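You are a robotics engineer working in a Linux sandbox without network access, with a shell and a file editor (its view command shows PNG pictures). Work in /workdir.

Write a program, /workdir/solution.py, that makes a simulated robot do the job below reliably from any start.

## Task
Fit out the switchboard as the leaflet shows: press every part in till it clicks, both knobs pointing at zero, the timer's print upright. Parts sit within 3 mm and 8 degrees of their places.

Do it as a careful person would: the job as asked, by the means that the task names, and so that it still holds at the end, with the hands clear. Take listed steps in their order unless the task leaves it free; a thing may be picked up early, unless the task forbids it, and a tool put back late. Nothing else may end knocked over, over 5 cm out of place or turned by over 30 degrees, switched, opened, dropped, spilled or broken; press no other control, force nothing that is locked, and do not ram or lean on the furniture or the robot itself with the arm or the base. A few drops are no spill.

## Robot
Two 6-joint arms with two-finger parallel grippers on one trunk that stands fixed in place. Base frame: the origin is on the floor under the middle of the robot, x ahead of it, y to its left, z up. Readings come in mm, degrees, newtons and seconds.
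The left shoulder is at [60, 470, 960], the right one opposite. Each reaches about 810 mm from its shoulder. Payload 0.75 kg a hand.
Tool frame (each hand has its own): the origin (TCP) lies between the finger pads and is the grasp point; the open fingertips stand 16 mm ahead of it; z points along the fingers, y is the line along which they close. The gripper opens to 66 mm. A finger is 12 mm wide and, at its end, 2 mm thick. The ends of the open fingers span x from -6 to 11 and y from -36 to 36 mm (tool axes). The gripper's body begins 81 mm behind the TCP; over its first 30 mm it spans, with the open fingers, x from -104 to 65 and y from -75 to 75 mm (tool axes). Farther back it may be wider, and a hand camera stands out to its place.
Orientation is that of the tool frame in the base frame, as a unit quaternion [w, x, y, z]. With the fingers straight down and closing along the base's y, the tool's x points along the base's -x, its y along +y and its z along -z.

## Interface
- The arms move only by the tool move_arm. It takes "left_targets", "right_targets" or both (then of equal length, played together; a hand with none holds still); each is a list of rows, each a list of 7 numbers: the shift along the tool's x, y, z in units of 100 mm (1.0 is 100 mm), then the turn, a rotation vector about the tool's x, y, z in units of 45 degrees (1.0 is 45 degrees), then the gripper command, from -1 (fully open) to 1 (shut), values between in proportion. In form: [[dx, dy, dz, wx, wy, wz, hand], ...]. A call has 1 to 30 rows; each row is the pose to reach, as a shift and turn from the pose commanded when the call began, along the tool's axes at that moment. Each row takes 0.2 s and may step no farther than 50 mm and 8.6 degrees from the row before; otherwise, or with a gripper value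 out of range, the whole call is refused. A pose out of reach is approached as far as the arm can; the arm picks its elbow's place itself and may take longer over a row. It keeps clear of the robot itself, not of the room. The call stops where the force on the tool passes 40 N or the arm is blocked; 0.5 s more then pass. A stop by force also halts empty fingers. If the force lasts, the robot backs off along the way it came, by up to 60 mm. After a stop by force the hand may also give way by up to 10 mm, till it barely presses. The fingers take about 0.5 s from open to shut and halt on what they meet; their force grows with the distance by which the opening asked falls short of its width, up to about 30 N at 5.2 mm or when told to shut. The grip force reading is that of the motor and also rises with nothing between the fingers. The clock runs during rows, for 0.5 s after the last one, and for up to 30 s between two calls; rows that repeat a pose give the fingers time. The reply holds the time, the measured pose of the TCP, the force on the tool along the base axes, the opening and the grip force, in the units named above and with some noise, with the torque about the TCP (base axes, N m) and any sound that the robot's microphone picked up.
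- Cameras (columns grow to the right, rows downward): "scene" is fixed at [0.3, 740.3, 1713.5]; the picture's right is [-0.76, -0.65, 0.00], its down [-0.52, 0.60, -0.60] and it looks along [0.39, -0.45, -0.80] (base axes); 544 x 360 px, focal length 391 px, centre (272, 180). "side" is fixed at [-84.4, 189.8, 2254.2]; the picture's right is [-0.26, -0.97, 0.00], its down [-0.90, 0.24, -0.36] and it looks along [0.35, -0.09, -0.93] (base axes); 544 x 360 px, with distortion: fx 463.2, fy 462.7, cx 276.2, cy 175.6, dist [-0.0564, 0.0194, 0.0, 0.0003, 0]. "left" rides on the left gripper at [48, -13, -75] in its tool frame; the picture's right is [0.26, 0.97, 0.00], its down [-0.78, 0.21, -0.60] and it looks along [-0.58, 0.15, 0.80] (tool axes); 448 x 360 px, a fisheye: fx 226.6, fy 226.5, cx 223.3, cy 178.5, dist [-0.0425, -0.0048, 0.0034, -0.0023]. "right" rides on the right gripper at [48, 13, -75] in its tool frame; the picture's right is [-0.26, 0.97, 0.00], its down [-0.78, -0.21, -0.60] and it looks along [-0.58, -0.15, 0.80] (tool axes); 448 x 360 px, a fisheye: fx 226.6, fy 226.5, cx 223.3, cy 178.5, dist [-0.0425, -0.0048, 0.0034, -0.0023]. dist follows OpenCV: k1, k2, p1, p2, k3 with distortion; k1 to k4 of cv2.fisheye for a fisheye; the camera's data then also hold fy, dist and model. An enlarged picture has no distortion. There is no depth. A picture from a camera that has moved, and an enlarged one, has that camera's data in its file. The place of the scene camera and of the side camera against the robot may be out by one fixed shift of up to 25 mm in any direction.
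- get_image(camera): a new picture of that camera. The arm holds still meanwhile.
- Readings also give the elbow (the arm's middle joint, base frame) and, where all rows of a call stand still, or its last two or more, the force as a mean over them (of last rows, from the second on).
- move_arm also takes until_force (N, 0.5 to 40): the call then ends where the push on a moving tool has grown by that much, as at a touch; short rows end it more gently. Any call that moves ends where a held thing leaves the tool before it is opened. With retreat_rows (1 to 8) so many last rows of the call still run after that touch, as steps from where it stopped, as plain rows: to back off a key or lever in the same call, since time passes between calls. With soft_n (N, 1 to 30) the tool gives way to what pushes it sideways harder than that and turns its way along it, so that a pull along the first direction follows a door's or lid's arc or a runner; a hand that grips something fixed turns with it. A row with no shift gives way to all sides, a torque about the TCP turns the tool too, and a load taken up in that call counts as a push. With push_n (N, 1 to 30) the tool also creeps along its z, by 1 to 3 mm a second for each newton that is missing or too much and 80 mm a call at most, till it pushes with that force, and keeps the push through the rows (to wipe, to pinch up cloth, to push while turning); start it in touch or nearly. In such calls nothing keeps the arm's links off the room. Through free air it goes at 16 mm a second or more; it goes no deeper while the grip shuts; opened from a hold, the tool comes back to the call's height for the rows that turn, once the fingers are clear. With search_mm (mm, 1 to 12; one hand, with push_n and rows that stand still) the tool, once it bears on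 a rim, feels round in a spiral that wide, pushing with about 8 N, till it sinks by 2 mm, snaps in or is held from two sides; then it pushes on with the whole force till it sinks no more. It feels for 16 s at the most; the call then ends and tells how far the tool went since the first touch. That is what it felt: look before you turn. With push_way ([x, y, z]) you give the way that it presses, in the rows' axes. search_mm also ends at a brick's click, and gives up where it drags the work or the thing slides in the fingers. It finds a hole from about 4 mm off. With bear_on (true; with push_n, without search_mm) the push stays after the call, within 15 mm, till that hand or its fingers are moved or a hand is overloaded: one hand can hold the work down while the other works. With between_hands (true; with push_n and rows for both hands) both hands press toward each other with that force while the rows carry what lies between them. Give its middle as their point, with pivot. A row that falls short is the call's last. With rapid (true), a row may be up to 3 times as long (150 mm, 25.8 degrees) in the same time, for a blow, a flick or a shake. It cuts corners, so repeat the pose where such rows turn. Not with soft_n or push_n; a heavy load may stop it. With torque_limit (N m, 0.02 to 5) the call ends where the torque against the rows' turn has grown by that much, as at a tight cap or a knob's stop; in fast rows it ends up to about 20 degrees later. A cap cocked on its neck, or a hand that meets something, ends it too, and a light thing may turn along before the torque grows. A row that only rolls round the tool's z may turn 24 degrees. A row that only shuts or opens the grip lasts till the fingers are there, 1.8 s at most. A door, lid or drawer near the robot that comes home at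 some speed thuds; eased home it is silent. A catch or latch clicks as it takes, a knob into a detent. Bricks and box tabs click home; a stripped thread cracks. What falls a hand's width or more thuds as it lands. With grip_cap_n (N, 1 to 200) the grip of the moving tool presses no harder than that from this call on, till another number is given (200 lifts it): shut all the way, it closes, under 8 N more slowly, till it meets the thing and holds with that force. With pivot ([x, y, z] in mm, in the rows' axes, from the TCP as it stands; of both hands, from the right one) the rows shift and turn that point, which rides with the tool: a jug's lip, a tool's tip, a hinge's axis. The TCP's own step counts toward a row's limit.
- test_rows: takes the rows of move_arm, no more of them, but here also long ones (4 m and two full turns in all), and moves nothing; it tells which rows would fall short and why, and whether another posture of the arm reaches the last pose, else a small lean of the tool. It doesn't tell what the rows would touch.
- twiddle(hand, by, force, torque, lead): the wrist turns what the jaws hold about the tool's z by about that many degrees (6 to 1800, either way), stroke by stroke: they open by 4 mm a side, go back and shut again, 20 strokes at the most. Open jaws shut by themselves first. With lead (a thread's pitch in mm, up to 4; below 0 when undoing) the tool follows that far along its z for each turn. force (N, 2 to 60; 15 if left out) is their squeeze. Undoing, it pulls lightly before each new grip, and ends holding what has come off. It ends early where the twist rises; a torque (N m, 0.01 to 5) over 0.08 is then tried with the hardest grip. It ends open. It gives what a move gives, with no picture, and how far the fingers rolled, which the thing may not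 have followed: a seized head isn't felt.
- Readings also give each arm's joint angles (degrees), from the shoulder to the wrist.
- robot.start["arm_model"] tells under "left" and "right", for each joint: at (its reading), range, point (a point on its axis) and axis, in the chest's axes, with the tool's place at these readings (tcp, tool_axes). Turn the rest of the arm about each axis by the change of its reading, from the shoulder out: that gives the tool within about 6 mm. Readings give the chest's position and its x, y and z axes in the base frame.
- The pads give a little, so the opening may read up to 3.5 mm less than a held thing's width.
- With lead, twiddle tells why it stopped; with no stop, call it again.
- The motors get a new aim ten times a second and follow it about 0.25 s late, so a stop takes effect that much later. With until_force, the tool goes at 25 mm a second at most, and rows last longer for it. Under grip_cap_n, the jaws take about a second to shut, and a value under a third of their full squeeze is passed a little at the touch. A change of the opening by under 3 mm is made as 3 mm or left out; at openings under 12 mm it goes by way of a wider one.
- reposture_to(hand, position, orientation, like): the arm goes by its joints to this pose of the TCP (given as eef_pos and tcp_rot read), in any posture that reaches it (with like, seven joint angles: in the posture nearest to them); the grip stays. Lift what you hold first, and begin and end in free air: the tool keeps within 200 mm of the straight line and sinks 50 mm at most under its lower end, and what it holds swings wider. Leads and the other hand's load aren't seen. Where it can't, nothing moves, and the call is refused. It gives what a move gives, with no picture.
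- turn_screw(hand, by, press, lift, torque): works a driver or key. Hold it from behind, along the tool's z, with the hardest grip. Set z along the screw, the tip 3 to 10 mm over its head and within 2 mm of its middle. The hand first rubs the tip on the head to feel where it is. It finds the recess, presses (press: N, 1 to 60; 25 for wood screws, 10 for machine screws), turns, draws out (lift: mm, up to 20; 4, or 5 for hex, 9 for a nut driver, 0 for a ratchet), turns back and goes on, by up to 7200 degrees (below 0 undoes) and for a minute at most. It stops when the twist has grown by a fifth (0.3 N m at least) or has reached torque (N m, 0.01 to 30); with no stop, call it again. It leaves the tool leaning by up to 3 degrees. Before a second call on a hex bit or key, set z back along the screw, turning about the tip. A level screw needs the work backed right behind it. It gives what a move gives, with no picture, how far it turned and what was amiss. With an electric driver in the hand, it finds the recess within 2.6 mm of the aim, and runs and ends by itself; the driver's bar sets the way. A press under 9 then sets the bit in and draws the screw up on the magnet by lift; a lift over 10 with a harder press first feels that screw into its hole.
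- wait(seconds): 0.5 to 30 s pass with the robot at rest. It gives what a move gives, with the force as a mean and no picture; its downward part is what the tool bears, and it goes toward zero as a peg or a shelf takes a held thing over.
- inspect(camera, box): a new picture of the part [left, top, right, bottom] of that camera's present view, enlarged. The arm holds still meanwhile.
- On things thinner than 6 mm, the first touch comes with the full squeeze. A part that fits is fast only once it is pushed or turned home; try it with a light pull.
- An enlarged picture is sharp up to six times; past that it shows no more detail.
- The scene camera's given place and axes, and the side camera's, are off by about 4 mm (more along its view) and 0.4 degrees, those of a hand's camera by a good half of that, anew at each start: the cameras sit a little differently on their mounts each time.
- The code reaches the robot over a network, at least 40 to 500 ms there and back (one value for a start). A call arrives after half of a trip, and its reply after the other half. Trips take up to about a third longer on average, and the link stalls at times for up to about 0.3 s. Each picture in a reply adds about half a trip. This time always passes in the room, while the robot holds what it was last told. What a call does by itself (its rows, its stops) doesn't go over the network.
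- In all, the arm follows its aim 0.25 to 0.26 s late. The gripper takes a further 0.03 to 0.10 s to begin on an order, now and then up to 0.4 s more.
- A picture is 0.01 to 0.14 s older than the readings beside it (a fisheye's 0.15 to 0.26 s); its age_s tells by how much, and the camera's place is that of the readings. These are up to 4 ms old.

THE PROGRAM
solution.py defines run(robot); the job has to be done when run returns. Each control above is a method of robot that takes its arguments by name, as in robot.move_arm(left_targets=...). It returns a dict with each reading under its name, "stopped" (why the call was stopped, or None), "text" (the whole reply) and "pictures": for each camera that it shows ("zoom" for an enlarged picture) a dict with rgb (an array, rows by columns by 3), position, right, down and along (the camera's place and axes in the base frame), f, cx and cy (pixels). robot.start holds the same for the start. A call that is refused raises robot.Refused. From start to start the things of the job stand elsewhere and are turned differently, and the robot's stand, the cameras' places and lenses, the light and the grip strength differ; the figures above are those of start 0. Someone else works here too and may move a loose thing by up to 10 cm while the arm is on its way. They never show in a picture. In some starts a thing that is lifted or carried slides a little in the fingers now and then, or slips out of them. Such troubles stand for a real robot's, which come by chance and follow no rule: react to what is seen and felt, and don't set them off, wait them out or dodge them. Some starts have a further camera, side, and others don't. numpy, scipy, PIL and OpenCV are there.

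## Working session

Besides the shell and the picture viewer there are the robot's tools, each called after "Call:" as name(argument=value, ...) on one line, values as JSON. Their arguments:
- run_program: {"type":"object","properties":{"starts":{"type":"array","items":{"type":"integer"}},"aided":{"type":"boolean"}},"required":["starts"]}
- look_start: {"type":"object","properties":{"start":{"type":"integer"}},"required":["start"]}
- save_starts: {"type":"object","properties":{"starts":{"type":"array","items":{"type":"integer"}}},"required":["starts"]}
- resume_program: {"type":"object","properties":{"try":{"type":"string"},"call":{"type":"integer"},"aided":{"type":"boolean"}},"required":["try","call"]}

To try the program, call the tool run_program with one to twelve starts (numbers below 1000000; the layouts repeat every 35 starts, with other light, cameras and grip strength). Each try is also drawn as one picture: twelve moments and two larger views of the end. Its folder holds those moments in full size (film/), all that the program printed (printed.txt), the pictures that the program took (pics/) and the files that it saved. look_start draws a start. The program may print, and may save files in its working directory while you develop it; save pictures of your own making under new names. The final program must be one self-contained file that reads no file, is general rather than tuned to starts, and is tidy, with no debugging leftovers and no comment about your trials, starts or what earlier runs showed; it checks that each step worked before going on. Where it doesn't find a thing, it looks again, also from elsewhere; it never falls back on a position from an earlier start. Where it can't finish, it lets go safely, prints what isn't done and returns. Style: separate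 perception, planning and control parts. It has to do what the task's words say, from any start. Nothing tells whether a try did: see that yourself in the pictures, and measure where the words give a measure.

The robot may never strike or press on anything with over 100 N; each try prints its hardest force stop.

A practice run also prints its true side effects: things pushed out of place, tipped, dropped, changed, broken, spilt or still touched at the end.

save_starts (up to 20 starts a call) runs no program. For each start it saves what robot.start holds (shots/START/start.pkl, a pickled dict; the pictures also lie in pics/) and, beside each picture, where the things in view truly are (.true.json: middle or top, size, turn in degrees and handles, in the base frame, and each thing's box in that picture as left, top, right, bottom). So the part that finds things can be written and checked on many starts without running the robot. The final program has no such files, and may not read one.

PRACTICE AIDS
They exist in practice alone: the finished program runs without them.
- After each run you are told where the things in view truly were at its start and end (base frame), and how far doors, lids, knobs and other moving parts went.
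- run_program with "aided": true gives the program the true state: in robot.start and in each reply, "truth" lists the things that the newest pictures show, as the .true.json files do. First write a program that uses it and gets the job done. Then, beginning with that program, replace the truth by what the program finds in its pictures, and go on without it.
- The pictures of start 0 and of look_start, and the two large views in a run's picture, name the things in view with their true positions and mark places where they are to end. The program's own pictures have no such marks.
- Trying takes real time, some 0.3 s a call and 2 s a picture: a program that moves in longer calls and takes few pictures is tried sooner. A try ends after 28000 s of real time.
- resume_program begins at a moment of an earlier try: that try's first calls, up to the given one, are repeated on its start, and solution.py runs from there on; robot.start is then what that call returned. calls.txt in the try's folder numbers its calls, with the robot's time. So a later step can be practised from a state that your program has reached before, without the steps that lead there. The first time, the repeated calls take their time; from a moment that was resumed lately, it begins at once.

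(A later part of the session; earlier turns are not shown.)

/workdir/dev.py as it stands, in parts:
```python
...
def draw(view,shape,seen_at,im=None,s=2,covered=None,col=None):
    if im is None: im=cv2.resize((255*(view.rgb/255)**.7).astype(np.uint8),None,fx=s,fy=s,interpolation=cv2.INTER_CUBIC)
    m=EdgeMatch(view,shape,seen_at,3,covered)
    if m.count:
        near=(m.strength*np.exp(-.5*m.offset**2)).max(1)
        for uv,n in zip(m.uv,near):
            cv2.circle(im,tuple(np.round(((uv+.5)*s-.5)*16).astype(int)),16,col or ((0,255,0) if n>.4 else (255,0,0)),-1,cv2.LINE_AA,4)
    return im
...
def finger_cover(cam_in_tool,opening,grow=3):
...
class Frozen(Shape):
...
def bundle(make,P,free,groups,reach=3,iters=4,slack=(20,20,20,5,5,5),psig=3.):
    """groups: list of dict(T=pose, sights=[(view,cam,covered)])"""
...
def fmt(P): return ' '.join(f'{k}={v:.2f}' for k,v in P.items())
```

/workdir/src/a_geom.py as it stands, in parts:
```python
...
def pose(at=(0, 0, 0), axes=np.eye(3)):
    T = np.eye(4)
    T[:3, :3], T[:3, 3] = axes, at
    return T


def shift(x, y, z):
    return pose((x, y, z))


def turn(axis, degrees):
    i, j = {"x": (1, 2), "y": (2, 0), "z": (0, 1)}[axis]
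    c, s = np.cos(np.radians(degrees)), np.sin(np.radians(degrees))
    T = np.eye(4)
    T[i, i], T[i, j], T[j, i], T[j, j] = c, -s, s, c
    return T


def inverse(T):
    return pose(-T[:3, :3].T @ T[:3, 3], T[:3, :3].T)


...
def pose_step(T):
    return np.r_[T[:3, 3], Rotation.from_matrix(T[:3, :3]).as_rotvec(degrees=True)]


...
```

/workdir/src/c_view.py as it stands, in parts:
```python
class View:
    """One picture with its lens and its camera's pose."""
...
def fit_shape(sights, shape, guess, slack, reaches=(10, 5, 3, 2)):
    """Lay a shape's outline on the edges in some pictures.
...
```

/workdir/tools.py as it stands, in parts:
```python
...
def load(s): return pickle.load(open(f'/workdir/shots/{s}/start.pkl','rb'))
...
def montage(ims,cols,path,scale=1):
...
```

```bash
cd /workdir && cat src/d_models.py src/e_find.py src/f_kin.py src/g_arm.py
```

```text
# ======================================================================================
# The things of the job.  The board's frame lies in the middle of its face, x away from
# the robot.  A part's frame lies where it bears on its seat, with the board's axes.
# ======================================================================================

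TABLE_HEIGHT = 740.0
BOARD_SIZE = (220, 340, 40)
SOCKET_HEIGHT = 13.7
# y, length, width, distance of the slots from the middle, slot's size
SOCKETS = ((135, 66, 30, 18, (3.9, 17.2)), (75, 66, 30, 18, (3.9, 17.2)), (15, 52, 26, 13, (3.9, 13.2)),
           (-40, 38, 28, 9, (3.5, 18)), (-90, 38, 28, 9, (3.5, 18)))
SOCKET_ROW, POST_ROW = 55, -50
LAMPS, SHAFTS, RING = (135, 87, 39), (-12, -68), (-45, -125)


def board_shape():
    length, width, height = BOARD_SIZE
    boxes = [((0, 0, -height / 2 - 0.3), (length, width, height), 3)]
    patches = [((0, 0, 0), (length - 12, width - 12), -1)]
    cylinders, dots = [(*RING, 20.9, 0, SOCKET_HEIGHT, 0.5)], []
    for y, length, width, apart, slot in SOCKETS:
        boxes.append(((SOCKET_ROW, y, SOCKET_HEIGHT / 2), (length, width, SOCKET_HEIGHT), 0.3))
        patches += [((SOCKET_ROW + side * apart, y, SOCKET_HEIGHT), slot, 1) for side in (-1, 1)]
    for y in LAMPS:
        cylinders += [(POST_ROW, y, 13, 0, 2.8, 1.2), (POST_ROW, y, 8, 2.8, 14, 3)]
    for y in SHAFTS:
        cylinders += [(POST_ROW, y, 6.9, 0, 2.7, 1.2), (POST_ROW, y, 2.9, 2.7, 14, 1.5)]
        dots += [((POST_ROW + 19.05 * np.cos(a), y + 19.05 * np.sin(a), 0), 1.0, 1)
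                 for a in np.radians(np.arange(45, 360, 45))]
    return Shape(boxes, cylinders, patches, dots, spacing=2.5)


BOARD = board_shape()


def plan_view(view, camera, frame, half, scale, covered=None):
    """The picture laid on the xy plane of a frame (rows along x, columns along y), and where it is valid."""
    x, y = np.meshgrid(*(np.arange(-h, h + 1e-6, scale) for h in half), indexing="ij")
    points = apply(inverse(camera) @ frame, np.c_[x.ravel(), y.ravel(), 0 * x.ravel()])
    valid = view.shows(points)
    if covered is not None:
        valid[valid] = ~covered(points[valid])
    return view.sample(view.tone, view.pixels(points).reshape(*x.shape, 2)), valid.reshape(x.shape)


def board_pattern(scale):
    """How light the board and the table round it look from above."""
    x, y = np.meshgrid(*(np.arange(-h, h + 1e-6, scale) for h in (130, 190)), indexing="ij")
    pattern = np.full(x.shape, 0.4, np.float32)
    pattern[(abs(x) < BOARD_SIZE[0] / 2 + 3) & (abs(y) < BOARD_SIZE[1] / 2 + 3)] = 0.2
    pattern[(abs(x) < BOARD_SIZE[0] / 2 - 6) & (abs(y) < BOARD_SIZE[1] / 2 - 6)] = 0.8
    for middle, length, width, _, _ in SOCKETS[3:]:
        pattern[(abs(x - SOCKET_ROW) < length / 2) & (abs(y - middle) < width / 2)] = -0.4
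    pattern[np.hypot(x - RING[0], y - RING[1]) < 21] = -0.4
    return cv2.GaussianBlur(pattern, (0, 0), 1.0)


def search_board(view, camera, covered, lean):
    """The board's pose, with no guess of it; the camera may lean by some degrees more than it is said to."""
    scale, half = 5.0, (350, 450)
    pattern, found = board_pattern(scale), []
    leans = (-lean, 0, lean) if lean else (0,)
    for about_x, about_y, yaw in itertools.product(leans, leans, range(-30, 31, 6)):
        eye = pose(camera[:3, 3])
        frame = (eye @ turn("x", about_x) @ turn("y", about_y) @ inverse(eye)
                 @ shift(480, 0, TABLE_HEIGHT + BOARD_SIZE[2]) @ turn("z", yaw))
        colour, valid = plan_view(view, camera, frame, half, scale, covered)
        valid = valid.astype(np.float32)
        light = colour.mean(2) * valid

        def total(image, weight):
            return cv2.matchTemplate(image, weight, cv2.TM_CCORR)

        ones = np.ones_like(pattern)
        count = np.maximum(total(valid, ones), 1)
        a, b = total(light, ones), total(valid, pattern)
        spread = (total(light ** 2, ones) - a * a / count) * (total(valid, pattern ** 2) - b * b / count)
        score = (total(light, pattern) - a * b / count) / np.sqrt(np.maximum(spread, 1.0))
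        score *= np.minimum(count / pattern.size / 0.7, 1)
        _, best, _, (column, row) = cv2.minMaxLoc(score)
        at = (np.array([row, column]) + (np.array(pattern.shape) - 1) / 2) * scale - half
        found.append((best, frame @ shift(*at, 0)))
    found.sort(key=lambda f: -f[0])
    slack = (20, 20, 20, lean + 0.5, lean + 0.5, 6)
    fits = [fit_shape([(view, camera, covered)], BOARD, guess, slack, (10, 7, 5, 3, 2)) for _, guess in found[:5]]
    return max(fits, key=lambda fit: fit[1])


# ======================================================================================
# The arms: kinematics, the gripper's shape and the calibration against the board.
# ======================================================================================

SIDES = ("left", "right")
UPPER_ARM, FOREARM, HAND_LENGTH = (59.55, 300.0), 300.0, 199.7
FULL_OPENING = 66.0
DOWN = turn("y", 180)
# The +y finger of a shut gripper in slices: z, x from, x to, y from, y to
FINGER = ((16, -2.5, 7.5, 0, 1.5), (-39, -17.5, 22.5, 3, 25), (-56, -24, 33, 4, 27), (-85, -24, 33, 4, 27))
# Rail, wrist, camera housing and hand camera: x, y and z ranges
GRIPPER_BODY = (((-30, 25), (-76, 76), (-115, -81)), ((-38, 38), (-35, 35), (-230, -115)),
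                ((-113, -56), (-26, 26), (-148, -98)), ((40, 66), (-26, 26), (-90, -66)))


class Linkage:
    """Kinematics of one arm."""

    def __init__(self, model, chest):
        turning = [i for i, axis in enumerate(model["axis"]) if np.linalg.norm(axis) > 0.5]
        self.turning = turning
        self.limits = np.array(model["range"])[turning]
        self.shoulder = np.array(model["point"][1]) + chest
        self.sense = np.sign(model["axis"][0][2])

    def frames(self, q):
        """The pose of each joint (its axis: z, y, y, z, y, z) and at last that of the tool."""
        s = self.sense
        links = (pose(self.shoulder) @ turn("z", s * q[0]), turn("y", q[1]),
                 shift(UPPER_ARM[0], 0, UPPER_ARM[1]) @ turn("y", q[2]),
                 shift(0, 0, FOREARM) @ turn("z", s * q[3]), turn("y", q[4]), turn("z", s * q[5]),
                 shift(0, 0, HAND_LENGTH))
        return list(itertools.accumulate(links, np.matmul))

    def forward(self, q):
        return self.frames(q)[-1]

    def jacobian(self, q, point=None):
        """Shift (mm) and turn (degrees) of a point that rides on the tool, per degree of each joint."""
        *joints, tool = self.frames(q)
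        axes = np.array([T[:3, 1] if i in (1, 2, 4) else self.sense * T[:3, 2] for i, T in enumerate(joints)])
        levers = (tool[:3, 3] if point is None else point) - np.array([T[:3, 3] for T in joints])
        return np.r_[np.radians(np.cross(axes, levers)).T, axes.T]

    def solve(self, tool):
        """The joint angles for a pose, elbow up and wrist bent forward; None if it is too far."""
        wrist = tool[:3, 3] - HAND_LENGTH * tool[:3, 2] - self.shoulder
        upper, crank = np.hypot(*UPPER_ARM), np.arctan2(*UPPER_ARM)
        cos = (wrist @ wrist - upper ** 2 - FOREARM ** 2) / (2 * upper * FOREARM)
        if abs(cos) > 1:
            return None
        bend = np.arccos(cos)
        lift = (np.arctan2(np.hypot(*wrist[:2]), wrist[2]) - crank
                - np.arctan2(FOREARM * np.sin(bend), upper + FOREARM * cos))
        waist, shoulder, elbow = heading(wrist), np.degrees(lift), np.degrees(bend + crank)
        M = (turn("z", waist) @ turn("y", shoulder + elbow)).T @ tool
        return np.array([self.sense * waist, shoulder, elbow, self.sense * heading(M[:2, 2]),
                         np.degrees(np.arccos(np.clip(M[2, 2], -1, 1))),
                         self.sense * heading((-M[2, 0], M[2, 1]))])

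    def sharpen(self, q, tool):
        """Coarsely read joint angles, brought in line with the finer reading of the tool's pose."""
        for _ in range(2):
            now = self.forward(q)
            miss = np.r_[tool[:3, 3] - now[:3, 3], pose_step(tool @ inverse(now))[3:]]
            J = self.jacobian(q)
            q = q + np.linalg.solve(J.T @ J + 0.02 * np.eye(6), J.T @ miss)
        return q


def finger_corners(opening, side):
    return np.array([(x, side * (opening / 2 + y), z) for z, *span in FINGER
                     for x in span[:2] for y in span[2:]])


def finger_cover(mount, opening, grow=2.0):
    """A test for the points (camera's axes) that the gripper hides from its own camera."""
    hulls = [ConvexHull(finger_corners(opening, side)).equations for side in (-1, 1)]
    eye = mount[:3, 3]

    def covered(points):
        points = apply(mount, points)
        hidden = points[:, 2] < -70
        for planes in hulls:
            closing = (points - eye) @ planes[:, :3].T
            at = -(planes[:, :3] @ eye + planes[:, 3] - grow) / np.where(abs(closing) < 1e-9, 1e-9, closing)
            near, far = np.where(closing < 0, at, -1).max(1), np.where(closing > 0, at, 9).min(1)
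            hidden |= (near < far) & (near < 1) & (far > 0)
        return hidden

    return covered


class Calibration:
    """Joint offsets, hand-camera mounts and the board's pose, from all sightings of the board."""

    ARM_SLACK = np.array([1, 0.6, 0.6, 4, 3, 4, 2.5, 2.5, 4, 0.3, 0.3, 0.3])
    NOISE = np.diag([0.35, 0.35, 0.35, 0.13, 0.13, 0.1]) ** 2

    def __init__(self, linkages, mounts, board):
        self.linkages, self.given_mounts = linkages, mounts
        self.slack = np.r_[200, 200, 15, 30, self.ARM_SLACK, self.ARM_SLACK]
        self.prior = np.r_[board[:2, 3], TABLE_HEIGHT + BOARD_SIZE[2], heading(board[:2, 0]), np.zeros(24)]
        self.values = self.prior.copy()
        self.sightings = []

    def _arm(self, side, values=None):
        at = 4 + 12 * SIDES.index(side)
        return (self.values if values is None else values)[at:at + 12]

    def board(self, values=None):
        values = self.values if values is None else values
        return pose(values[:3]) @ turn("z", values[3])

    def offsets(self, side):
        return self._arm(side)[:6]

    def mount(self, side, values=None):
        return self.given_mounts[side] @ step_pose(self._arm(side, values)[6:])

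    def camera(self, side, q, values=None):
        return self.linkages[side].forward(q + self._arm(side, values)[:6]) @ self.mount(side, values)

    def _miss(self, values, side, q, seen_at, whiten):
        expected = inverse(self.camera(side, q, values)) @ self.board(values)
        return whiten @ pose_step(inverse(seen_at) @ expected)

    def add(self, side, q, seen_at, spread):
        """Take in the board's pose as a hand's camera saw it, with that pose's covariance."""
        eye = inverse(seen_at)[:3, 3]
        about_eye = np.eye(6)
        about_eye[:3, 3:] = np.radians(np.cross(eye, np.eye(3))).T
        whiten = np.linalg.inv(np.linalg.cholesky(spread + about_eye @ self.NOISE @ about_eye.T))
        self.sightings.append((side, q, seen_at, whiten))
        for _ in range(3):
            normal = np.diag(1 / self.slack ** 2)
            rhs = normal @ (self.prior - self.values)
            for sighting in self.sightings:
                miss = self._miss(self.values, *sighting)
                J = np.zeros((6, len(self.values)))
                first = 4 + 12 * SIDES.index(sighting[0])
                for i in (*range(4), *range(first, first + 12)):
                    J[:, i] = (self._miss(self.values + 0.01 * np.eye(28)[i], *sighting) - miss) / 0.01
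                weight = 1 / (1 + miss @ miss / 30) if sighting is not self.sightings[-1] or _ else 1.0
                normal += weight * J.T @ J
                rhs -= weight * J.T @ miss
            self.values = self.values + np.linalg.solve(normal, rhs)


class Arm:
    """One arm.  Joint angles are as read; poses are true ones, by way of the calibration."""

    def __init__(self, robot, side):
        self.robot, self.side = robot, side
        self.linkage = Linkage(robot.start["arm_model"][side], np.array([0, 0, robot.start["chest position"][2]]))
        self.calibration = None
        self.note(robot.start)
        self.given_mount = inverse(self.read_pose) @ View(robot.start["pictures"][side]).pose
        self.aim = self.q.copy()
        self.grip = -1.0

    def note(self, reply):
        w, x, y, z = reply[self.side + "_tcp_rot"]
        self.read_pose = pose(reply[self.side + "_eef_pos"], Rotation.from_quat([x, y, z, w]).as_matrix())
        read = np.array(reply[self.side + "_joint angles"])[self.linkage.turning]
        self.q = self.linkage.sharpen(read, self.read_pose)
        self.opening = reply[self.side + "_opening"]
        self.force = np.array(reply[self.side + "_contact_force"])
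        self.reply = reply

    @property
    def tool(self):
        return self.linkage.forward(self.q + self.calibration.offsets(self.side))

    def joints_for(self, tool):
        q = self.linkage.solve(tool)
        return None if q is None else q - self.calibration.offsets(self.side)

    def reset(self, q):
        tool = self.linkage.forward(q)
        x, y, z, w = Rotation.from_matrix(tool[:3, :3]).as_quat()
        self.note(self.robot.reposture_to(hand=self.side, position=tool[:3, 3].tolist(), orientation=[w, x, y, z],
                                          like=np.insert(q, 2, 0).tolist()))
        self.aim = np.array(q)

    def play(self, aims, pace=45.0):
        rows, last = [], self.aim
        for aim in aims:
            n = 1
            while True:
                part = [last + (aim - last) * i / n for i in range(n + 1)]
                poses = [self.linkage.forward(q) for q in part]
                steps = np.array([gap(a, b) for a, b in zip(poses, poses[1:])])
                excess = max(steps[:, 0].max() / pace, steps[:, 1].max() / 8.2)
                if excess <= 1:
                    break
                n = max(n + 1, int(n * excess))
            rows += part[1:]
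            last = aim
        for i in range(0, len(rows), 30):
            back = inverse(self.linkage.forward(self.aim))
            targets = [[*(pose_step(back @ self.linkage.forward(q)) / ([100] * 3 + [45] * 3)).tolist(), self.grip]
                       for q in rows[i:i + 30]]
            self.note(self.robot.move_arm(**{self.side + "_targets": targets}))
            self.aim = rows[i:i + 30][-1]
            if self.reply["stopped"]:
                print("STOPPED", self.reply["stopped"])

    def look(self, box=None):
        if box is None:
            view = View(self.robot.get_image(camera=self.side)["pictures"][self.side])
        else:
            view = View(self.robot.inspect(camera=self.side, box=[int(b) for b in box])["pictures"]["zoom"])
        self.q = self.linkage.sharpen(self.q, view.pose @ inverse(self.given_mount))
        mount = self.calibration.mount(self.side)
        return view, self.tool @ mount, finger_cover(mount, self.opening)
```

```bash
cd /workdir && cat exp1.py rec.py tools.py dev.py; cat t4.py
```

```text
def run(robot):
    np.set_printoptions(precision=2,suppress=True,linewidth=200)
    arms={s:Arm(robot,s) for s in SIDES}; rng=np.random.default_rng(0)
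    truth=robot.start['truth']
    a=arms['right']; v=View(robot.start['pictures']['right'])
    T,su,sp=search_board(v,v.pose,finger_cover(a.given_mount,66),4)
    cal=Calibration({s:arms[s].linkage for s in SIDES},{s:arms[s].given_mount for s in SIDES},T)
    for a in arms.values(): a.calibration=cal
    cal.add('right',arms['right'].q,inverse(v.pose)@T,sp)
    park={s:arms[s].linkage.solve(shift(250,g*650,1020)@turn('z',g*40)@DOWN) for s,g in (('left',1),('right',-1))}
    for s in SIDES: arms[s].reset(park[s])
    for s,g in (('left',1),('right',-1)):
        a=arms[s]; B=cal.board(); first=s=='left'; n=0
        while n<7:
            tl=B@shift(rng.uniform(-90,0),g*rng.uniform(30,170),rng.uniform(100,170))@turn('x',-g*rng.uniform(0,45))@turn('y',rng.uniform(-20,10))@turn('z',rng.uniform(-100,100))@DOWN
            q=a.joints_for(tl)
            if q is None or q[2]<30 or abs(q[3])>90 or abs(q[5])>160 or q[4]<20: continue
            cam=tl@cal.mount(s); d=apply(inverse(cam),B[:3,3]); 
            if d[1]>0.2*d[2] or unit(d)[2]<.75: continue
            n+=1; a.play([q,q]); sight=a.look()
            if first: T,su,sp=search_board(*sight,4); first=False
            else: T,su,sp=fit_shape([sight],BOARD,cal.board(),(8,8,8,2,2,2),(14,9,5,3,2))
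            e=pose_step(inverse(cal.board())@T)
            if su>.5: cal.add(s,a.q,inverse(sight[1])@T,sp)
            print(s,'%.2f'%su,e)
        print(cal.values)
        for t in truth:
            if 'leaf' in t['name'] or t['centre'][1]*g<120 or t['centre'][0]>620: continue
            n=0
            for k in range(300):
                tl=pose(t['centre'])@turn('z',rng.uniform(0,360))@turn('y',rng.uniform(-25,45))@shift(0,0,70)@DOWN
                q=a.joints_for(tl)
                if q is None or q[2]<30 or abs(q[3])>90 or abs(q[5])>160 or q[4]<20: continue
                P=apply(tl,[(x,y,z) for b in GRIPPER_BODY for x in b[0] for y in b[1] for z in b[2]]+[(0,35,16),(0,-35,16)])
                if P[:,0].max()>660 or P[:-2,2].min()<820 or (P[-2:,2].min()<812 and abs(P[-2:,1]-B[1,3]).min()<200): continue
                up=lambda T: a.joints_for(shift(0,0,90)@T)
                if up(tl) is None: continue
                sg=rng.choice([-1,1],6); sg[1]=1 if n%2 else -1
                st=np.array([1.2,4,3,2.5,2.5,2.5])*sg
                if sg[1]<0: q=q-[0,4,0,0,0,0]
                a.play([a.aim-[0,9,0,0,0,0],up(tl),q-st,q-st,q-st*.4,q-st*.3,q-st*.2,q-st*.1,q,q,q])
                _D.append((s,a.aim,a.q,sg,np.r_[a.force,a.reply[s+'_torque']]))
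                view,cam,cov=a.look(); c=apply(inverse(cam),[t['centre']]); u=view.pixels(c)[0]; w=226*48/np.linalg.norm(c)
                z=a.look([u[0]-w,u[1]-w,u[0]+w,u[1]+w])
                _D.append(('part',t,robot.log[-2][3]['pictures'][s],robot.log[-1][3]['pictures']['zoom'],cam,cal.mount(s),cal.board()))
                n+=1
                if n==4: break
        a.play([a.aim-[0,12,0,0,0,0],park[s]])

import pickle as _pk, time as _time
class _Rec:
    def __init__(s,r): s._r=r; s.start=r.start; s.Refused=r.Refused; s.log=[]
    def __getattr__(s,n):
        def f(**k):
            try: r=getattr(s._r,n)(**k)
            except s.Refused as e:
                s.log.append((n,'refused',k,str(e),0)); raise
            s.log.append((n,_TAG[0],k,r,0)); return r
        return f
_TAG=['']; _D=[]
_run=run
def run(robot):
    R=_Rec(robot)
    try: _run(R)
    finally: _pk.dump((R.start,R.log),open('log.pkl','wb')); _pk.dump(_D,open('D.pkl','wb'))
import pickle, json, numpy as np, cv2, glob, os
from PIL import Image
def load(s): return pickle.load(open(f'/workdir/shots/{s}/start.pkl','rb'))
def truth(s):
    out={}
    for f in glob.glob(f'/workdir/shots/{s}/pics/*.true.json'):
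        for t in json.load(open(f))['things']:
            out[(t['name'],tuple(t.get('centre',t.get('top',[]))))]=t
    return list(out.values())
def montage(ims,cols,path,scale=1):
    h=max(i.shape[0] for i in ims); w=max(i.shape[1] for i in ims)
    rows=(len(ims)+cols-1)//cols
    M=np.zeros((rows*h,cols*w,3),np.uint8)
    for k,i in enumerate(ims):
        if i.ndim==2: i=np.dstack([i]*3)
        M[k//cols*h:k//cols*h+i.shape[0],k%cols*w:k%cols*w+i.shape[1]]=i
    if scale!=1: M=cv2.resize(M,None,fx=scale,fy=scale,interpolation=cv2.INTER_CUBIC if scale>1 else cv2.INTER_AREA)
    Image.fromarray(M).save(path)
def lastrun(k=1): return sorted(glob.glob('/workdir/runs/*'),key=lambda x:int(os.path.basename(x).split('_')[0]))[-k]
def rd(f): return np.array(Image.open(f).convert('RGB'))
def runpics(d,pat='*',skip0=True): return [f for f in sorted(glob.glob(f'{d}/pics/{pat}.png')) if not(skip0 and os.path.basename(f).startswith('000'))]
def runlog(d): return pickle.load(open(d+'/log.pkl','rb'))
import sys; sys.path.insert(0,'/workdir')
from tools import *
np.set_printoptions(precision=2,suppress=True,linewidth=200)
for f in ('a_geom','b_shape','c_view','d_models','e_find','f_kin'): exec(open(f'/workdir/src/{f}.py').read())
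def draw(view,shape,seen_at,im=None,s=2,covered=None,col=None):
    if im is None: im=cv2.resize((255*(view.rgb/255)**.7).astype(np.uint8),None,fx=s,fy=s,interpolation=cv2.INTER_CUBIC)
    m=EdgeMatch(view,shape,seen_at,3,covered)
    if m.count:
        near=(m.strength*np.exp(-.5*m.offset**2)).max(1)
        for uv,n in zip(m.uv,near):
            cv2.circle(im,tuple(np.round(((uv+.5)*s-.5)*16).astype(int)),16,col or ((0,255,0) if n>.4 else (255,0,0)),-1,cv2.LINE_AA,4)
    return im
from probe_lib import qR
from scipy.spatial import ConvexHull
def finger_cover(cam_in_tool,opening,grow=3):
    hulls=[]
    for s in(-1,1):
        V=[(x,s*(opening/2+y),z) for z,xs,ys in ((16,(-2.5,7.5),(0,1.5)),(-39,(-17.5,22.5),(3,25)),(-56,(-24,33),(4,27)),(-85,(-24,33),(4,27))) for x in xs for y in ys]
        hulls.append(ConvexHull(V).equations)
    eye=cam_in_tool[:3,3]
    def cov(P):
        ray=apply(cam_in_tool,P)-eye; out=(apply(cam_in_tool,P)[:,2]<-70)
        for E in hulls:
            d=ray@E[:,:3].T; t=-(E[:,:3]@eye+E[:,3]-grow)/np.where(abs(d)<1e-9,1e-9,d)
            near=np.where(d<0,t,-1).max(1); far=np.where(d>0,t,9).min(1)
            out|=(near<far)&(near<1)&(far>0)
        return out
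    return cov
def tool(r,h): return pose(r[h+'_eef_pos'],qR(r[h+'_tcp_rot']))
class Frozen(Shape):
    counts=None; k=0
    def _n(s,n):
        if Frozen.counts is None: return n
        if Frozen.k>=len(Frozen.counts): Frozen.counts.append(n)
        Frozen.k+=1; return Frozen.counts[Frozen.k-1]
    def _along(s,half):
        n=s._n(len(Shape._along(s,half))); return ((np.arange(n)+.5)/n*2-1)[:,None]*half
    def _round(s,r):
        n=s._n(len(Shape._round(s,r))); a=(np.arange(n)+.5)/n*2*np.pi; return np.c_[np.cos(a),np.sin(a),0*a]
    def outline(s,eye):
        Frozen.k=s.k0; return Shape.outline(s,eye)
    def __init__(s,*a,**k):
        Frozen.k=0; Shape.__init__(s,*a,**k); s.k0=Frozen.k
def bundle(make,P,free,groups,reach=3,iters=4,slack=(20,20,20,5,5,5),psig=3.):
    """groups: list of dict(T=pose, sights=[(view,cam,covered)])"""
    P=dict(P)
    for it in range(iters):
        Frozen.counts=[]; S=make(P); S.outline(np.array([0,0,500.]))
        Sd=[make({**P,k:P[k]+.02}) for k in free]
        n=len(free); H=np.eye(n)/psig**2; g=np.zeros(n); back=[]; sup=[]
        for G in groups:
            G['T'],s,_=fit_shape(G['sights'],S,G['T'],G.get('slack',slack),reaches=(reach,2)); G['s']=s
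            if s<G.get('min',.4): continue
            sup.append(s)
            A=np.zeros((6+n,6+n)); A[:6,:6]=np.diag(1/np.array(G.get('slack',slack),float)**2); b=np.zeros(6+n)
            for v,cam,cov in G['sights']:
                m=EdgeMatch(v,S,inverse(cam)@G['T'],reach+1,cov)
                if not m.count: continue
                eye=inverse(m.seen_at)[:3,3]
                J=np.c_[m.slope,np.stack([((m._pixels(s_.outline(eye)[0][m.index])-m.uv)*m.normal).sum(1)/.02 for s_ in Sd],1)]
                J=np.where(abs(J)>60,0,J)
                o,w=m.pull(np.zeros(6),reach/2.5)
                A+=(J.T*w)@J; b+=(J.T*w)@o
            K=A[6:,:6]@np.linalg.inv(A[:6,:6]); H+=A[6:,6:]-K@A[:6,6:]; g+=b[6:]-K@b[:6]
        d=np.linalg.solve(H,g)
        for k,x in zip(free,d): P[k]=P[k]+1.3*float(x)
        print(it,len(sup),'/',len(groups),'support %.3f'%np.mean(sup),'max step %.2f'%abs(d).max(),flush=True)
    Frozen.counts=None
    return P,dict(zip(free,np.sqrt(np.diag(np.linalg.inv(H)))))
def fmt(P): return ' '.join(f'{k}={v:.2f}' for k,v in P.items())
from dev import *
import t2; t2.Shape=Frozen
from t2 import board,P0
P=dict(P0); P.update(fx=210,fy=330)
S=board(P); groups=[]; rng=np.random.default_rng(0)
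for d,c in (('runs/007_start3',[455,-55,778]),('runs/007_start8',[452,-60,778])):
    st,L=runlog(d); prev={}
    for i,(n,tag,kw,r,t) in enumerate(L):
        if 'left_eef_pos' in r: last=r
        if tag=='hand' and n=='get_image':
            h=kw['camera']; v=View(r['pictures'][h]); z=View(L[i+1][3]['pictures']['zoom']); tl=tool(last,h)
            cov=finger_cover(inverse(tl)@v.pose,66)
            best=None; T0=shift(*c)
            for k in range(30):
                g=prev[h] if (k==0 and h in prev) else v.pose@step_pose(rng.normal(size=6)*[4,4,4,2,2,2])@inverse(v.pose)@prev.get(h,T0)
                T,s,_=fit_shape([(v,v.pose,cov)],S,g,[20,20,20,5,5,5],reaches=(16,10,6,3,2))
                if best is None or s>best[1]: best=T,s
                if s>.55: break
            if best[1]>.5: prev[h]=best[0]
            print(h,k,pose_step(best[0]),round(best[1],2))
            groups.append(dict(T=best[0],sights=[(v,v.pose,cov),(z,v.pose,cov)],h=h,d=d,i=i,tl=tl,q=np.delete(last[h+'_joint angles'],2)))
pickle.dump([{k:v for k,v in G.items() if k!='sights'} for G in groups],open('g1.pkl','wb'))
free=[k for k in P if k not in ('s1',)]
P,sd=bundle(board,P,[k for k in P if k not in('fy',)],groups,reach=4,iters=5); print(fmt(P))
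P,sd=bundle(board,P,[k for k in P if k not in('fy',)],groups,reach=2.5,iters=3); print(fmt(P))
pickle.dump((P,[{k:v for k,v in G.items() if k!='sights'} for G in groups]),open('g1.pkl','wb'))
S=board(P)
montage([draw(G['sights'][j][0],S,inverse(G['sights'][0][1])@G['T'],covered=G['sights'][0][2]) for G,j in ((groups[1],1),(groups[3],0),(groups[26],1),(groups[70],1))],2,'v/a.png')
```

View /workdir/start0/pics/000_scene.png

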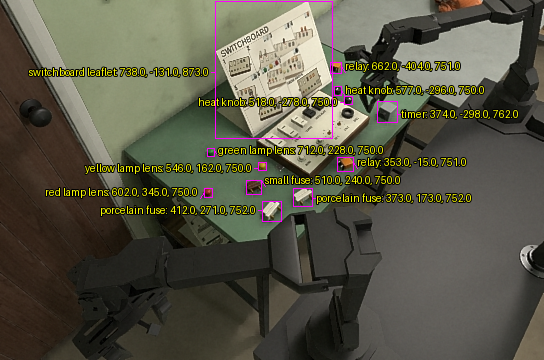

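```bash
cd /workdir && cat > t9.py <<'EOF'
from dev import *
D=[pickle.load(open(f'runs/011_start{s}/D.pkl','rb')) for s in (8,25)]
ims=[]
for d in D:
    for e in d:
        if e[0]=='part':
            ims.append(e[3]['rgb'])
print(len(ims))
print([e[1] for e in D[0] if e[0]=='part'][::4])
montage(ims[::2][:40],8,'v/a.png',0.5)
EOF
python t9.py; cat runs/011_start8/printed.txt | head -40
```

```text
60
[{'name': 'porcelain fuse', 'centre': [584.0, 191.0, 752.0], 'size': [24.0, 58.0, 40.0], 'yaw': 30.0, 'tilt': 90, 'foot_top_z': [740.0, 764.0]}, {'name': 'porcelain fuse', 'centre': [361.0, 265.0, 752.0], 'size': [24.0, 58.0, 40.0], 'yaw': 116.0, 'tilt': 90, 'foot_top_z': [740.0, 764.0]}, {'name': 'small fuse', 'centre': [445.0, 217.0, 750.0], 'size': [20.0, 44.0, 40.0], 'yaw': -137.0, 'tilt': 90, 'foot_top_z': [740.0, 760.0]}, {'name': 'green lamp lens', 'centre': [488.0, 332.0, 750.0], 'size': [23.0, 23.0, 20.0], 'yaw': -147.0, 'tilt': 0, 'foot_top_z': [740.0, 760.0]}, {'name': 'relay', 'centre': [584.0, -334.0, 751.0], 'size': [23.0, 30.0, 44.0], 'yaw': 64.0, 'tilt': 91, 'foot_top_z': [739.0, 763.0]}, {'name': 'timer', 'centre': [367.0, -404.0, 762.0], 'size': [45.0, 45.0, 56.0], 'yaw': -45.0, 'tilt': 90, 'foot_top_z': [740.0, 785.0]}, {'name': 'heat knob', 'centre': [524.0, -321.0, 750.0], 'size': [28.0, 28.0, 20.0], 'yaw': 179.0, 'tilt': 0, 'foot_top_z': [740.0, 760.0]}, {'name': 'heat knob', 'centre': [443.0, -367.0, 750.0], 'size': [28.0, 28.0, 20.0], 'yaw': -161.0, 'tilt': 0, 'foot_top_z': [740.0, 760.0]}]
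left 0.71 [ 7.79 -1.79 11.33 -2.31 -2.53  0.34]
left 0.81 [ 2.06  7.1  -2.5   0.77  0.29  0.58]
left 0.78 [ 0.03  0.86 -0.27  0.08 -0.05  0.18]
left 0.78 [ 0.09  0.4   0.18 -0.05  0.1  -0.1 ]
left 0.75 [ 0.48  0.04 -0.02 -0.1  -0.13 -0.09]
left 0.78 [-0.44  0.02 -0.07  0.06 -0.01  0.  ]
left 0.71 [-0.64 -1.12  1.68 -0.06 -0.12 -0.2 ]
[450.92 -56.03 778.74  -0.48   0.75   0.19   0.14  -1.99   0.25   4.61  -1.56  -0.55  -0.44   0.1    0.02   0.    -0.03   0.33   0.2   -2.44   2.83  -2.07   0.25   0.04   0.96   0.01  -0.02  -0.04]
right 0.74 [-1.33 -1.84  0.93  0.47 -0.19 -0.01]
right 0.75 [-0.95  0.3   0.53  0.23 -0.01 -0.08]
right 0.74 [-0.63 -0.24  0.2   0.14 -0.07  0.2 ]
right 0.76 [ 1.29  0.47  2.02  0.18  0.08 -0.1 ]
right 0.65 [-1.03 -0.89 -0.82  0.25  0.37  0.12]
right 0.71 [ 0.08 -1.27 -0.92 -0.22 -0.13 -0.02]
right 0.67 [-0.2  -1.28 -0.57 -0.18  0.13 -0.11]
[448.43 -59.06 779.26  -0.55   1.14   0.19   0.06  -1.99   0.17   4.91  -1.85  -0.54  -0.28   0.08   0.06   0.04   0.21   0.51  -0.35  -2.47   3.45  -1.8   -1.11  -0.1    1.93   0.06  -0.21  -0.16]
```

View /workdir/v/a.png

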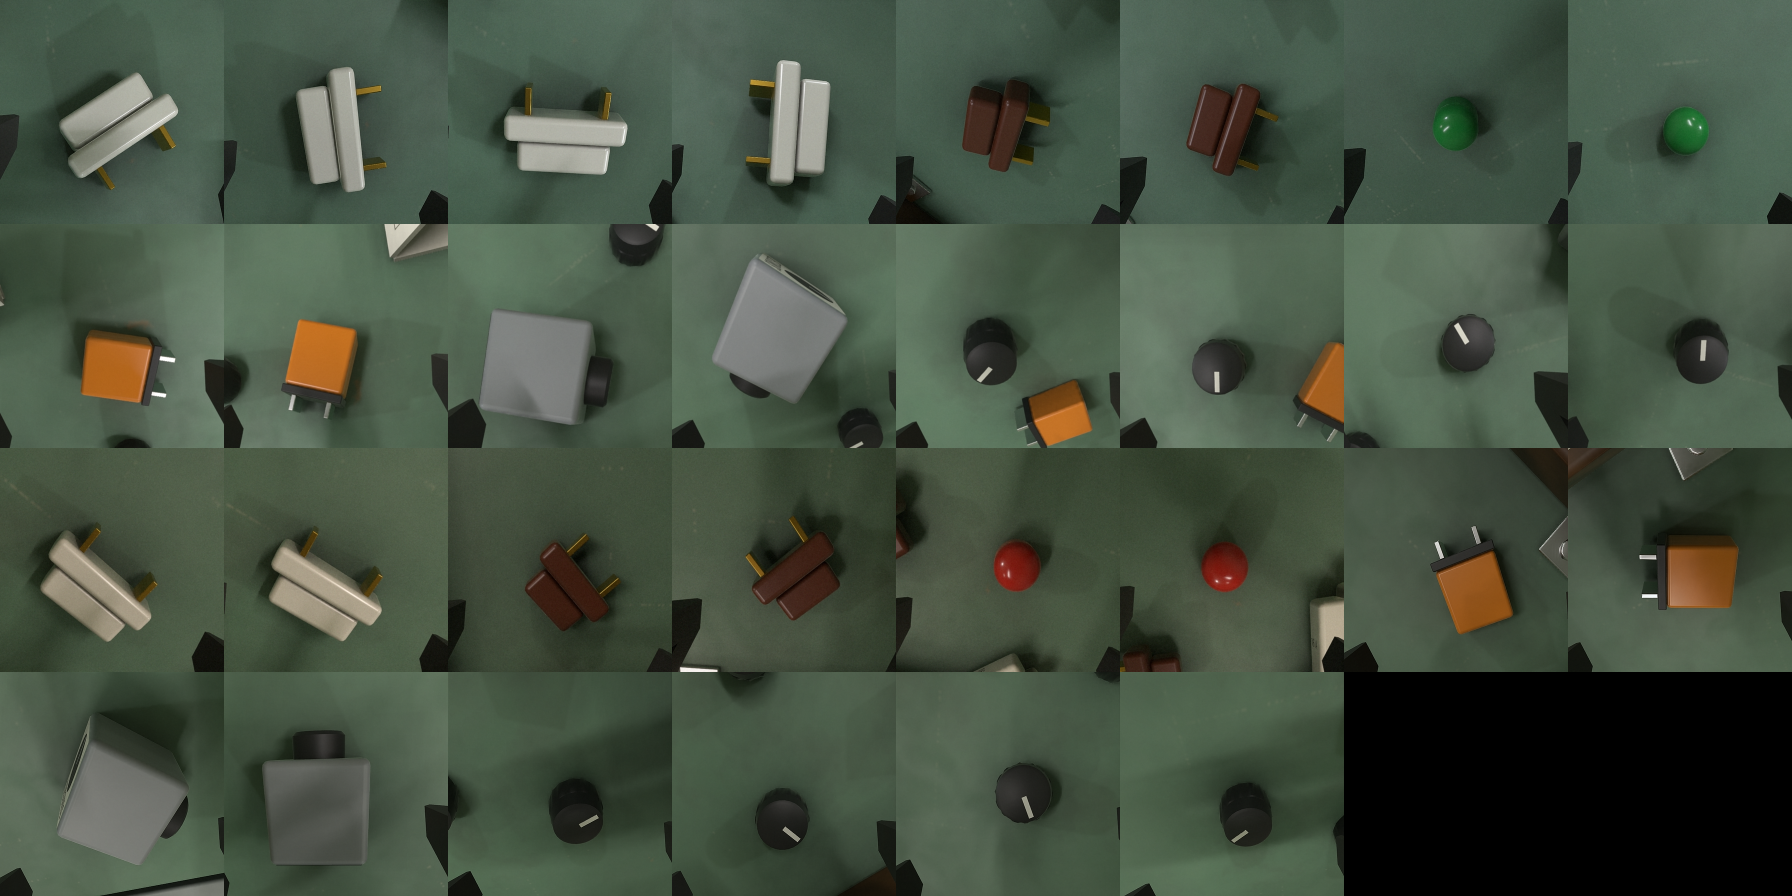

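```bash
cd /workdir && cat > t10.py <<'EOF'
from dev import *
D=[e for s in (8,25) for e in pickle.load(open(f'runs/011_start{s}/D.pkl','rb')) if e[0]=='part']
def fuse(P):
    return Frozen([((0,0,P['bh']/2),(P['L'],P['W'],P['bh']),P['r']),((0,0,(P['h0']+P['H'])/2),(P['hl'],P['hw'],P['H']-P['h0']),P['r2'])]+
       [((s*P['ap'],0,-P['bl']/2),(P['bt'],P['bw'],P['bl']),.1) for s in(-1,1)],discs=[((0,0,1),.1,1)],spacing=1.3)
def timer(P):
    return Frozen([((0,0,P['H']/2),(P['L'],P['W'],P['H']),P['r'])],[(0,0,P['sr'],-P['bl'],0,0.1)],discs=[((0,0,1),.1,1)],spacing=1.3)
def lens(P):
    return Frozen([],[(0,0,P['R'],0,P['H'],P['r'])],discs=[((0,0,1),.1,1)],spacing=1.3)
def knob(P):
    return Frozen([],[(0,0,P['R'],0,P['h1'],P['r1']),(0,0,P['R2'],P['h1'],P['H'],P['r'])],patches=[((P['px'],0,P['H']),(P['pl'],P['pw']),-1)],spacing=1.3)
M={'porcelain fuse':(fuse,dict(L=58,W=24,bh=12,r=2.5,h0=12,H=28,hl=46,hw=17,r2=2.5,ap=18,bl=12,bt=2,bw=13),['L'],8),
'small fuse':(fuse,dict(L=44,W=20,bh=12,r=2.5,h0=12,H=28,hl=32,hw=14,r2=2.5,ap=13,bl=12,bt=2,bw=11),['L'],8),
'relay':(fuse,dict(L=30,W=23,bh=4,r=.5,h0=4,H=36,hl=28,hw=22,r2=1.5,ap=9,bl=8,bt=2,bw=14),['L'],14),
'timer':(timer,dict(L=45,W=45,H=46,r=2,sr=11,bl=10),['L'],18),
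'lens':(lens,dict(R=11.5,H=20,r=9),['R'],10),
'knob':(knob,dict(R=14,h1=12,r1=1,R2=13,H=20,r=1.5,px=7,pl=11,pw=2.5),['R'],10)}
ims=[]
import sys
for name in M:
    make,P,fixed,mid=M[name]; groups=[]
    Frozen.counts=None; S=make(P)
    for _,t,fish,zoom,cam,mount,B in D:
        if name not in t['name']: continue
        v=View(zoom); cov=finger_cover(mount,66); best=None
        for yaw in (range(0,360,90) if t['tilt'] else range(0,360,20) if name=='knob' else [0]):
            T0=pose(t['centre'])@turn('z',t['yaw']+yaw)@(turn('x',-90) if t['tilt'] else np.eye(4))@shift(0,0,-mid)
            T,s,_=fit_shape([(v,cam,cov)],S,T0,(5,5,5,2,2,2) if t['tilt'] else (5,5,2,.5,.5,10),(36,24,14,8,5,3))
            if best is None or s>best[1]: best=T,s,yaw,pose_step(inverse(T0)@T)
        print(name,best[2],'%.2f'%best[1],best[3])
        groups.append(dict(T=best[0],sights=[(v,cam,cov)],slack=(3,3,3,1,1,1),min=.15))
    free=[k for k in P if k not in fixed]
    P,sd=bundle(make,P,free,groups,reach=8,iters=4,psig=1)
    P,sd=bundle(make,P,free,groups,reach=3,iters=4,psig=1); print(name,fmt(P))
    S=make(P)
    ims+=[draw(G['sights'][0][0],S,inverse(G['sights'][0][1])@G['T'],s=1,covered=G['sights'][0][2]) for G in (groups[0],groups[-1])]
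montage(ims,4,'v/a.png')
EOF
OMP_NUM_THREADS=1 python t10.py | grep -v "max step"
```

```text
porcelain fuse 270 0.78 [ 0.11  2.69 -3.98 -0.87  1.06  2.37]
porcelain fuse 270 0.79 [-0.14  2.45 -3.89  0.07  1.02  2.35]
porcelain fuse 270 0.78 [-1.56  2.72 -3.74 -2.09  0.75 -1.76]
porcelain fuse 270 0.74 [-1.21  2.4  -3.67 -1.76  0.75 -2.25]
porcelain fuse 270 0.65 [-2.59  2.47  1.1   0.08  0.54 -0.24]
porcelain fuse 270 0.84 [-3.24  1.32  0.26 -1.51  1.04 -2.36]
porcelain fuse 270 0.68 [-2.38  3.33  1.98  0.19  0.88 -1.84]
porcelain fuse 270 0.66 [-2.61  0.13  0.46 -3.49  0.55 -0.88]
porcelain fuse 270 0.60 [ 1.1   1.43  6.13  0.02 -0.18 -1.6 ]
porcelain fuse 90 0.29 [-0.24  6.48 -2.91  2.72  2.13  0.29]
porcelain fuse 270 0.63 [ 1.13  1.33  6.13  0.17 -0.03 -1.53]
porcelain fuse 270 0.63 [ 1.13  1.52  5.98 -0.15 -0.07 -2.02]
porcelain fuse L=58.00 W=23.96 bh=11.89 r=3.14 h0=12.62 H=27.89 hl=45.99 hw=18.12 r2=3.06 ap=18.00 bl=11.85 bt=2.45 bw=15.87
small fuse 270 0.73 [ 0.26  2.36  2.23 -1.02  0.23 -2.18]
small fuse 270 0.70 [ 1.96  3.67  1.97 -0.42  0.56  2.09]
small fuse 270 0.71 [ 1.18  3.09  1.63 -1.87  0.24 -2.6 ]
small fuse 270 0.65 [ 1.1   3.1   1.85 -1.95  0.82  1.36]
small fuse 270 0.67 [-5.86  2.77 -2.82 -0.66 -0.18 -1.37]
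small fuse 270 0.60 [-5.45  2.12 -3.79 -1.44 -0.48  0.05]
small fuse 270 0.66 [-4.93  2.91 -1.65 -0.16 -0.22  0.65]
small fuse 270 0.69 [-5.45  2.6  -4.17 -3.75 -0.65 -1.17]
small fuse L=44.00 W=19.89 bh=12.15 r=3.70 h0=12.31 H=27.94 hl=31.63 hw=13.53 r2=2.76 ap=12.99 bl=11.63 bt=2.51 bw=11.88
relay 270 0.56 [-4.52 -2.47 -8.87 -1.09  0.74 -0.34]
relay 270 0.69 [-6.16  1.33 -9.32 -0.59  0.46  1.44]
relay 90 0.35 [ 8.31  8.52 -4.79 -3.63  1.28 -0.28]
relay 270 0.66 [-5.53  1.32 -9.56 -0.36  0.66 -2.85]
relay 270 0.63 [-6.11 -1.51  2.9   0.64 -0.53  0.4 ]
relay 270 0.73 [-5.81 -5.08  3.46 -2.23 -0.17 -0.6 ]
relay 270 0.64 [-5.   -2.57  2.83  1.11 -0.09  3.17]
relay 270 0.61 [-5.42 -3.69  2.77 -1.44  0.04 -0.15]
relay L=30.00 W=23.81 bh=4.75 r=1.97 h0=4.66 H=35.38 hl=28.23 hw=21.19 r2=1.06 ap=8.84 bl=7.45 bt=1.90 bw=17.15
timer 90 0.55 [-11.48   3.7    4.75  -0.11   0.23   2.22]
timer 90 0.39 [-2.03  1.51  3.44 -3.38  0.44 -1.58]
timer 90 0.61 [-9.8   1.1   4.5  -1.73  0.28 -0.56]
timer 90 0.55 [-9.17  0.88  4.5  -1.83 -0.03 -2.05]
timer 0 0.64 [-1.33  0.21  0.95 -0.02  0.41  0.72]
timer 90 0.60 [ 7.16 -0.37 -3.56 -1.69  0.15  1.22]
timer 90 0.64 [ 5.71  0.72 -1.87 -0.13  0.27  1.12]
timer 90 0.57 [ 6.03 -0.29 -2.86 -1.03  0.07  1.35]
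timer L=45.00 W=43.85 H=45.04 r=3.06 sr=11.66 bl=10.47
lens 0 0.81 [ 1.53 -1.37 -2.   -0.01  0.11  0.01]
lens 0 0.81 [ 1.92 -2.06 -2.47 -0.06  0.01  0.01]
lens 0 0.74 [ 2.15 -2.49 -1.49 -0.28 -0.03  0.01]
lens 0 0.84 [ 2.5  -1.84 -2.29 -0.01 -0.01  0.01]
lens 0 0.87 [ 6.27  3.74  0.2  -0.05 -0.03 -0.  ]
lens 0 0.89 [ 5.98  4.57  0.2   0.08 -0.04 -0.  ]
lens 0 0.95 [ 5.44  3.48  0.85 -0.05  0.01 -0.01]
lens 0 0.89 [ 6.89  3.88 -0.37  0.04  0.01  0.01]
lens R=11.50 H=19.06 r=6.58
knob 60 0.57 [ 8.99 -3.23 -3.67 -0.18 -0.41 31.02]
knob 100 0.54 [  4.09  -9.82  -3.85   0.19  -0.13 -12.02]
knob 100 0.50 [  3.65  -8.75  -0.42   0.54  -0.42 -12.94]
knob 60 0.62 [ 9.03 -5.7  -6.27 -0.09  0.13 30.31]
knob 100 0.61 [ -1.17 -10.71  -4.45   0.06  -0.17  -8.55]
knob 80 0.62 [  2.18 -10.6   -3.46  -0.11  -0.4   10.43]
knob 0 0.14 [ 0.01  1.36 -0.58 -0.03 -0.12 10.7 ]
knob 80 0.10 [  1.19   3.11  -0.53   0.1    0.04 -10.22]
knob 60 0.52 [ 6.74 -6.16 -0.08 -0.1   0.17 27.02]
knob 60 0.53 [ 6.48 -5.04  0.52  0.05  0.03 28.95]
knob 80 0.57 [ 6.01 -6.34 -1.16  0.02 -0.13  9.12]
knob 100 0.66 [  0.64  -6.78  -1.46  -0.    -0.17 -10.2 ]
knob 80 0.70 [-2.44  6.91 -1.27 -0.07  0.11 11.59]
knob 60 0.65 [-5.11  5.94 -1.63 -0.09 -0.1  30.15]
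knob 120 0.57 [  4.24   7.9    0.09  -0.11  -0.26 -26.25]
knob 60 0.59 [-5.59  7.08 -0.4  -0.3  -0.27 31.45]
knob R=14.00 h1=9.54 r1=-5.26 R2=13.88 H=19.68 r=5.96 px=5.97 pl=10.38 pw=2.48
```

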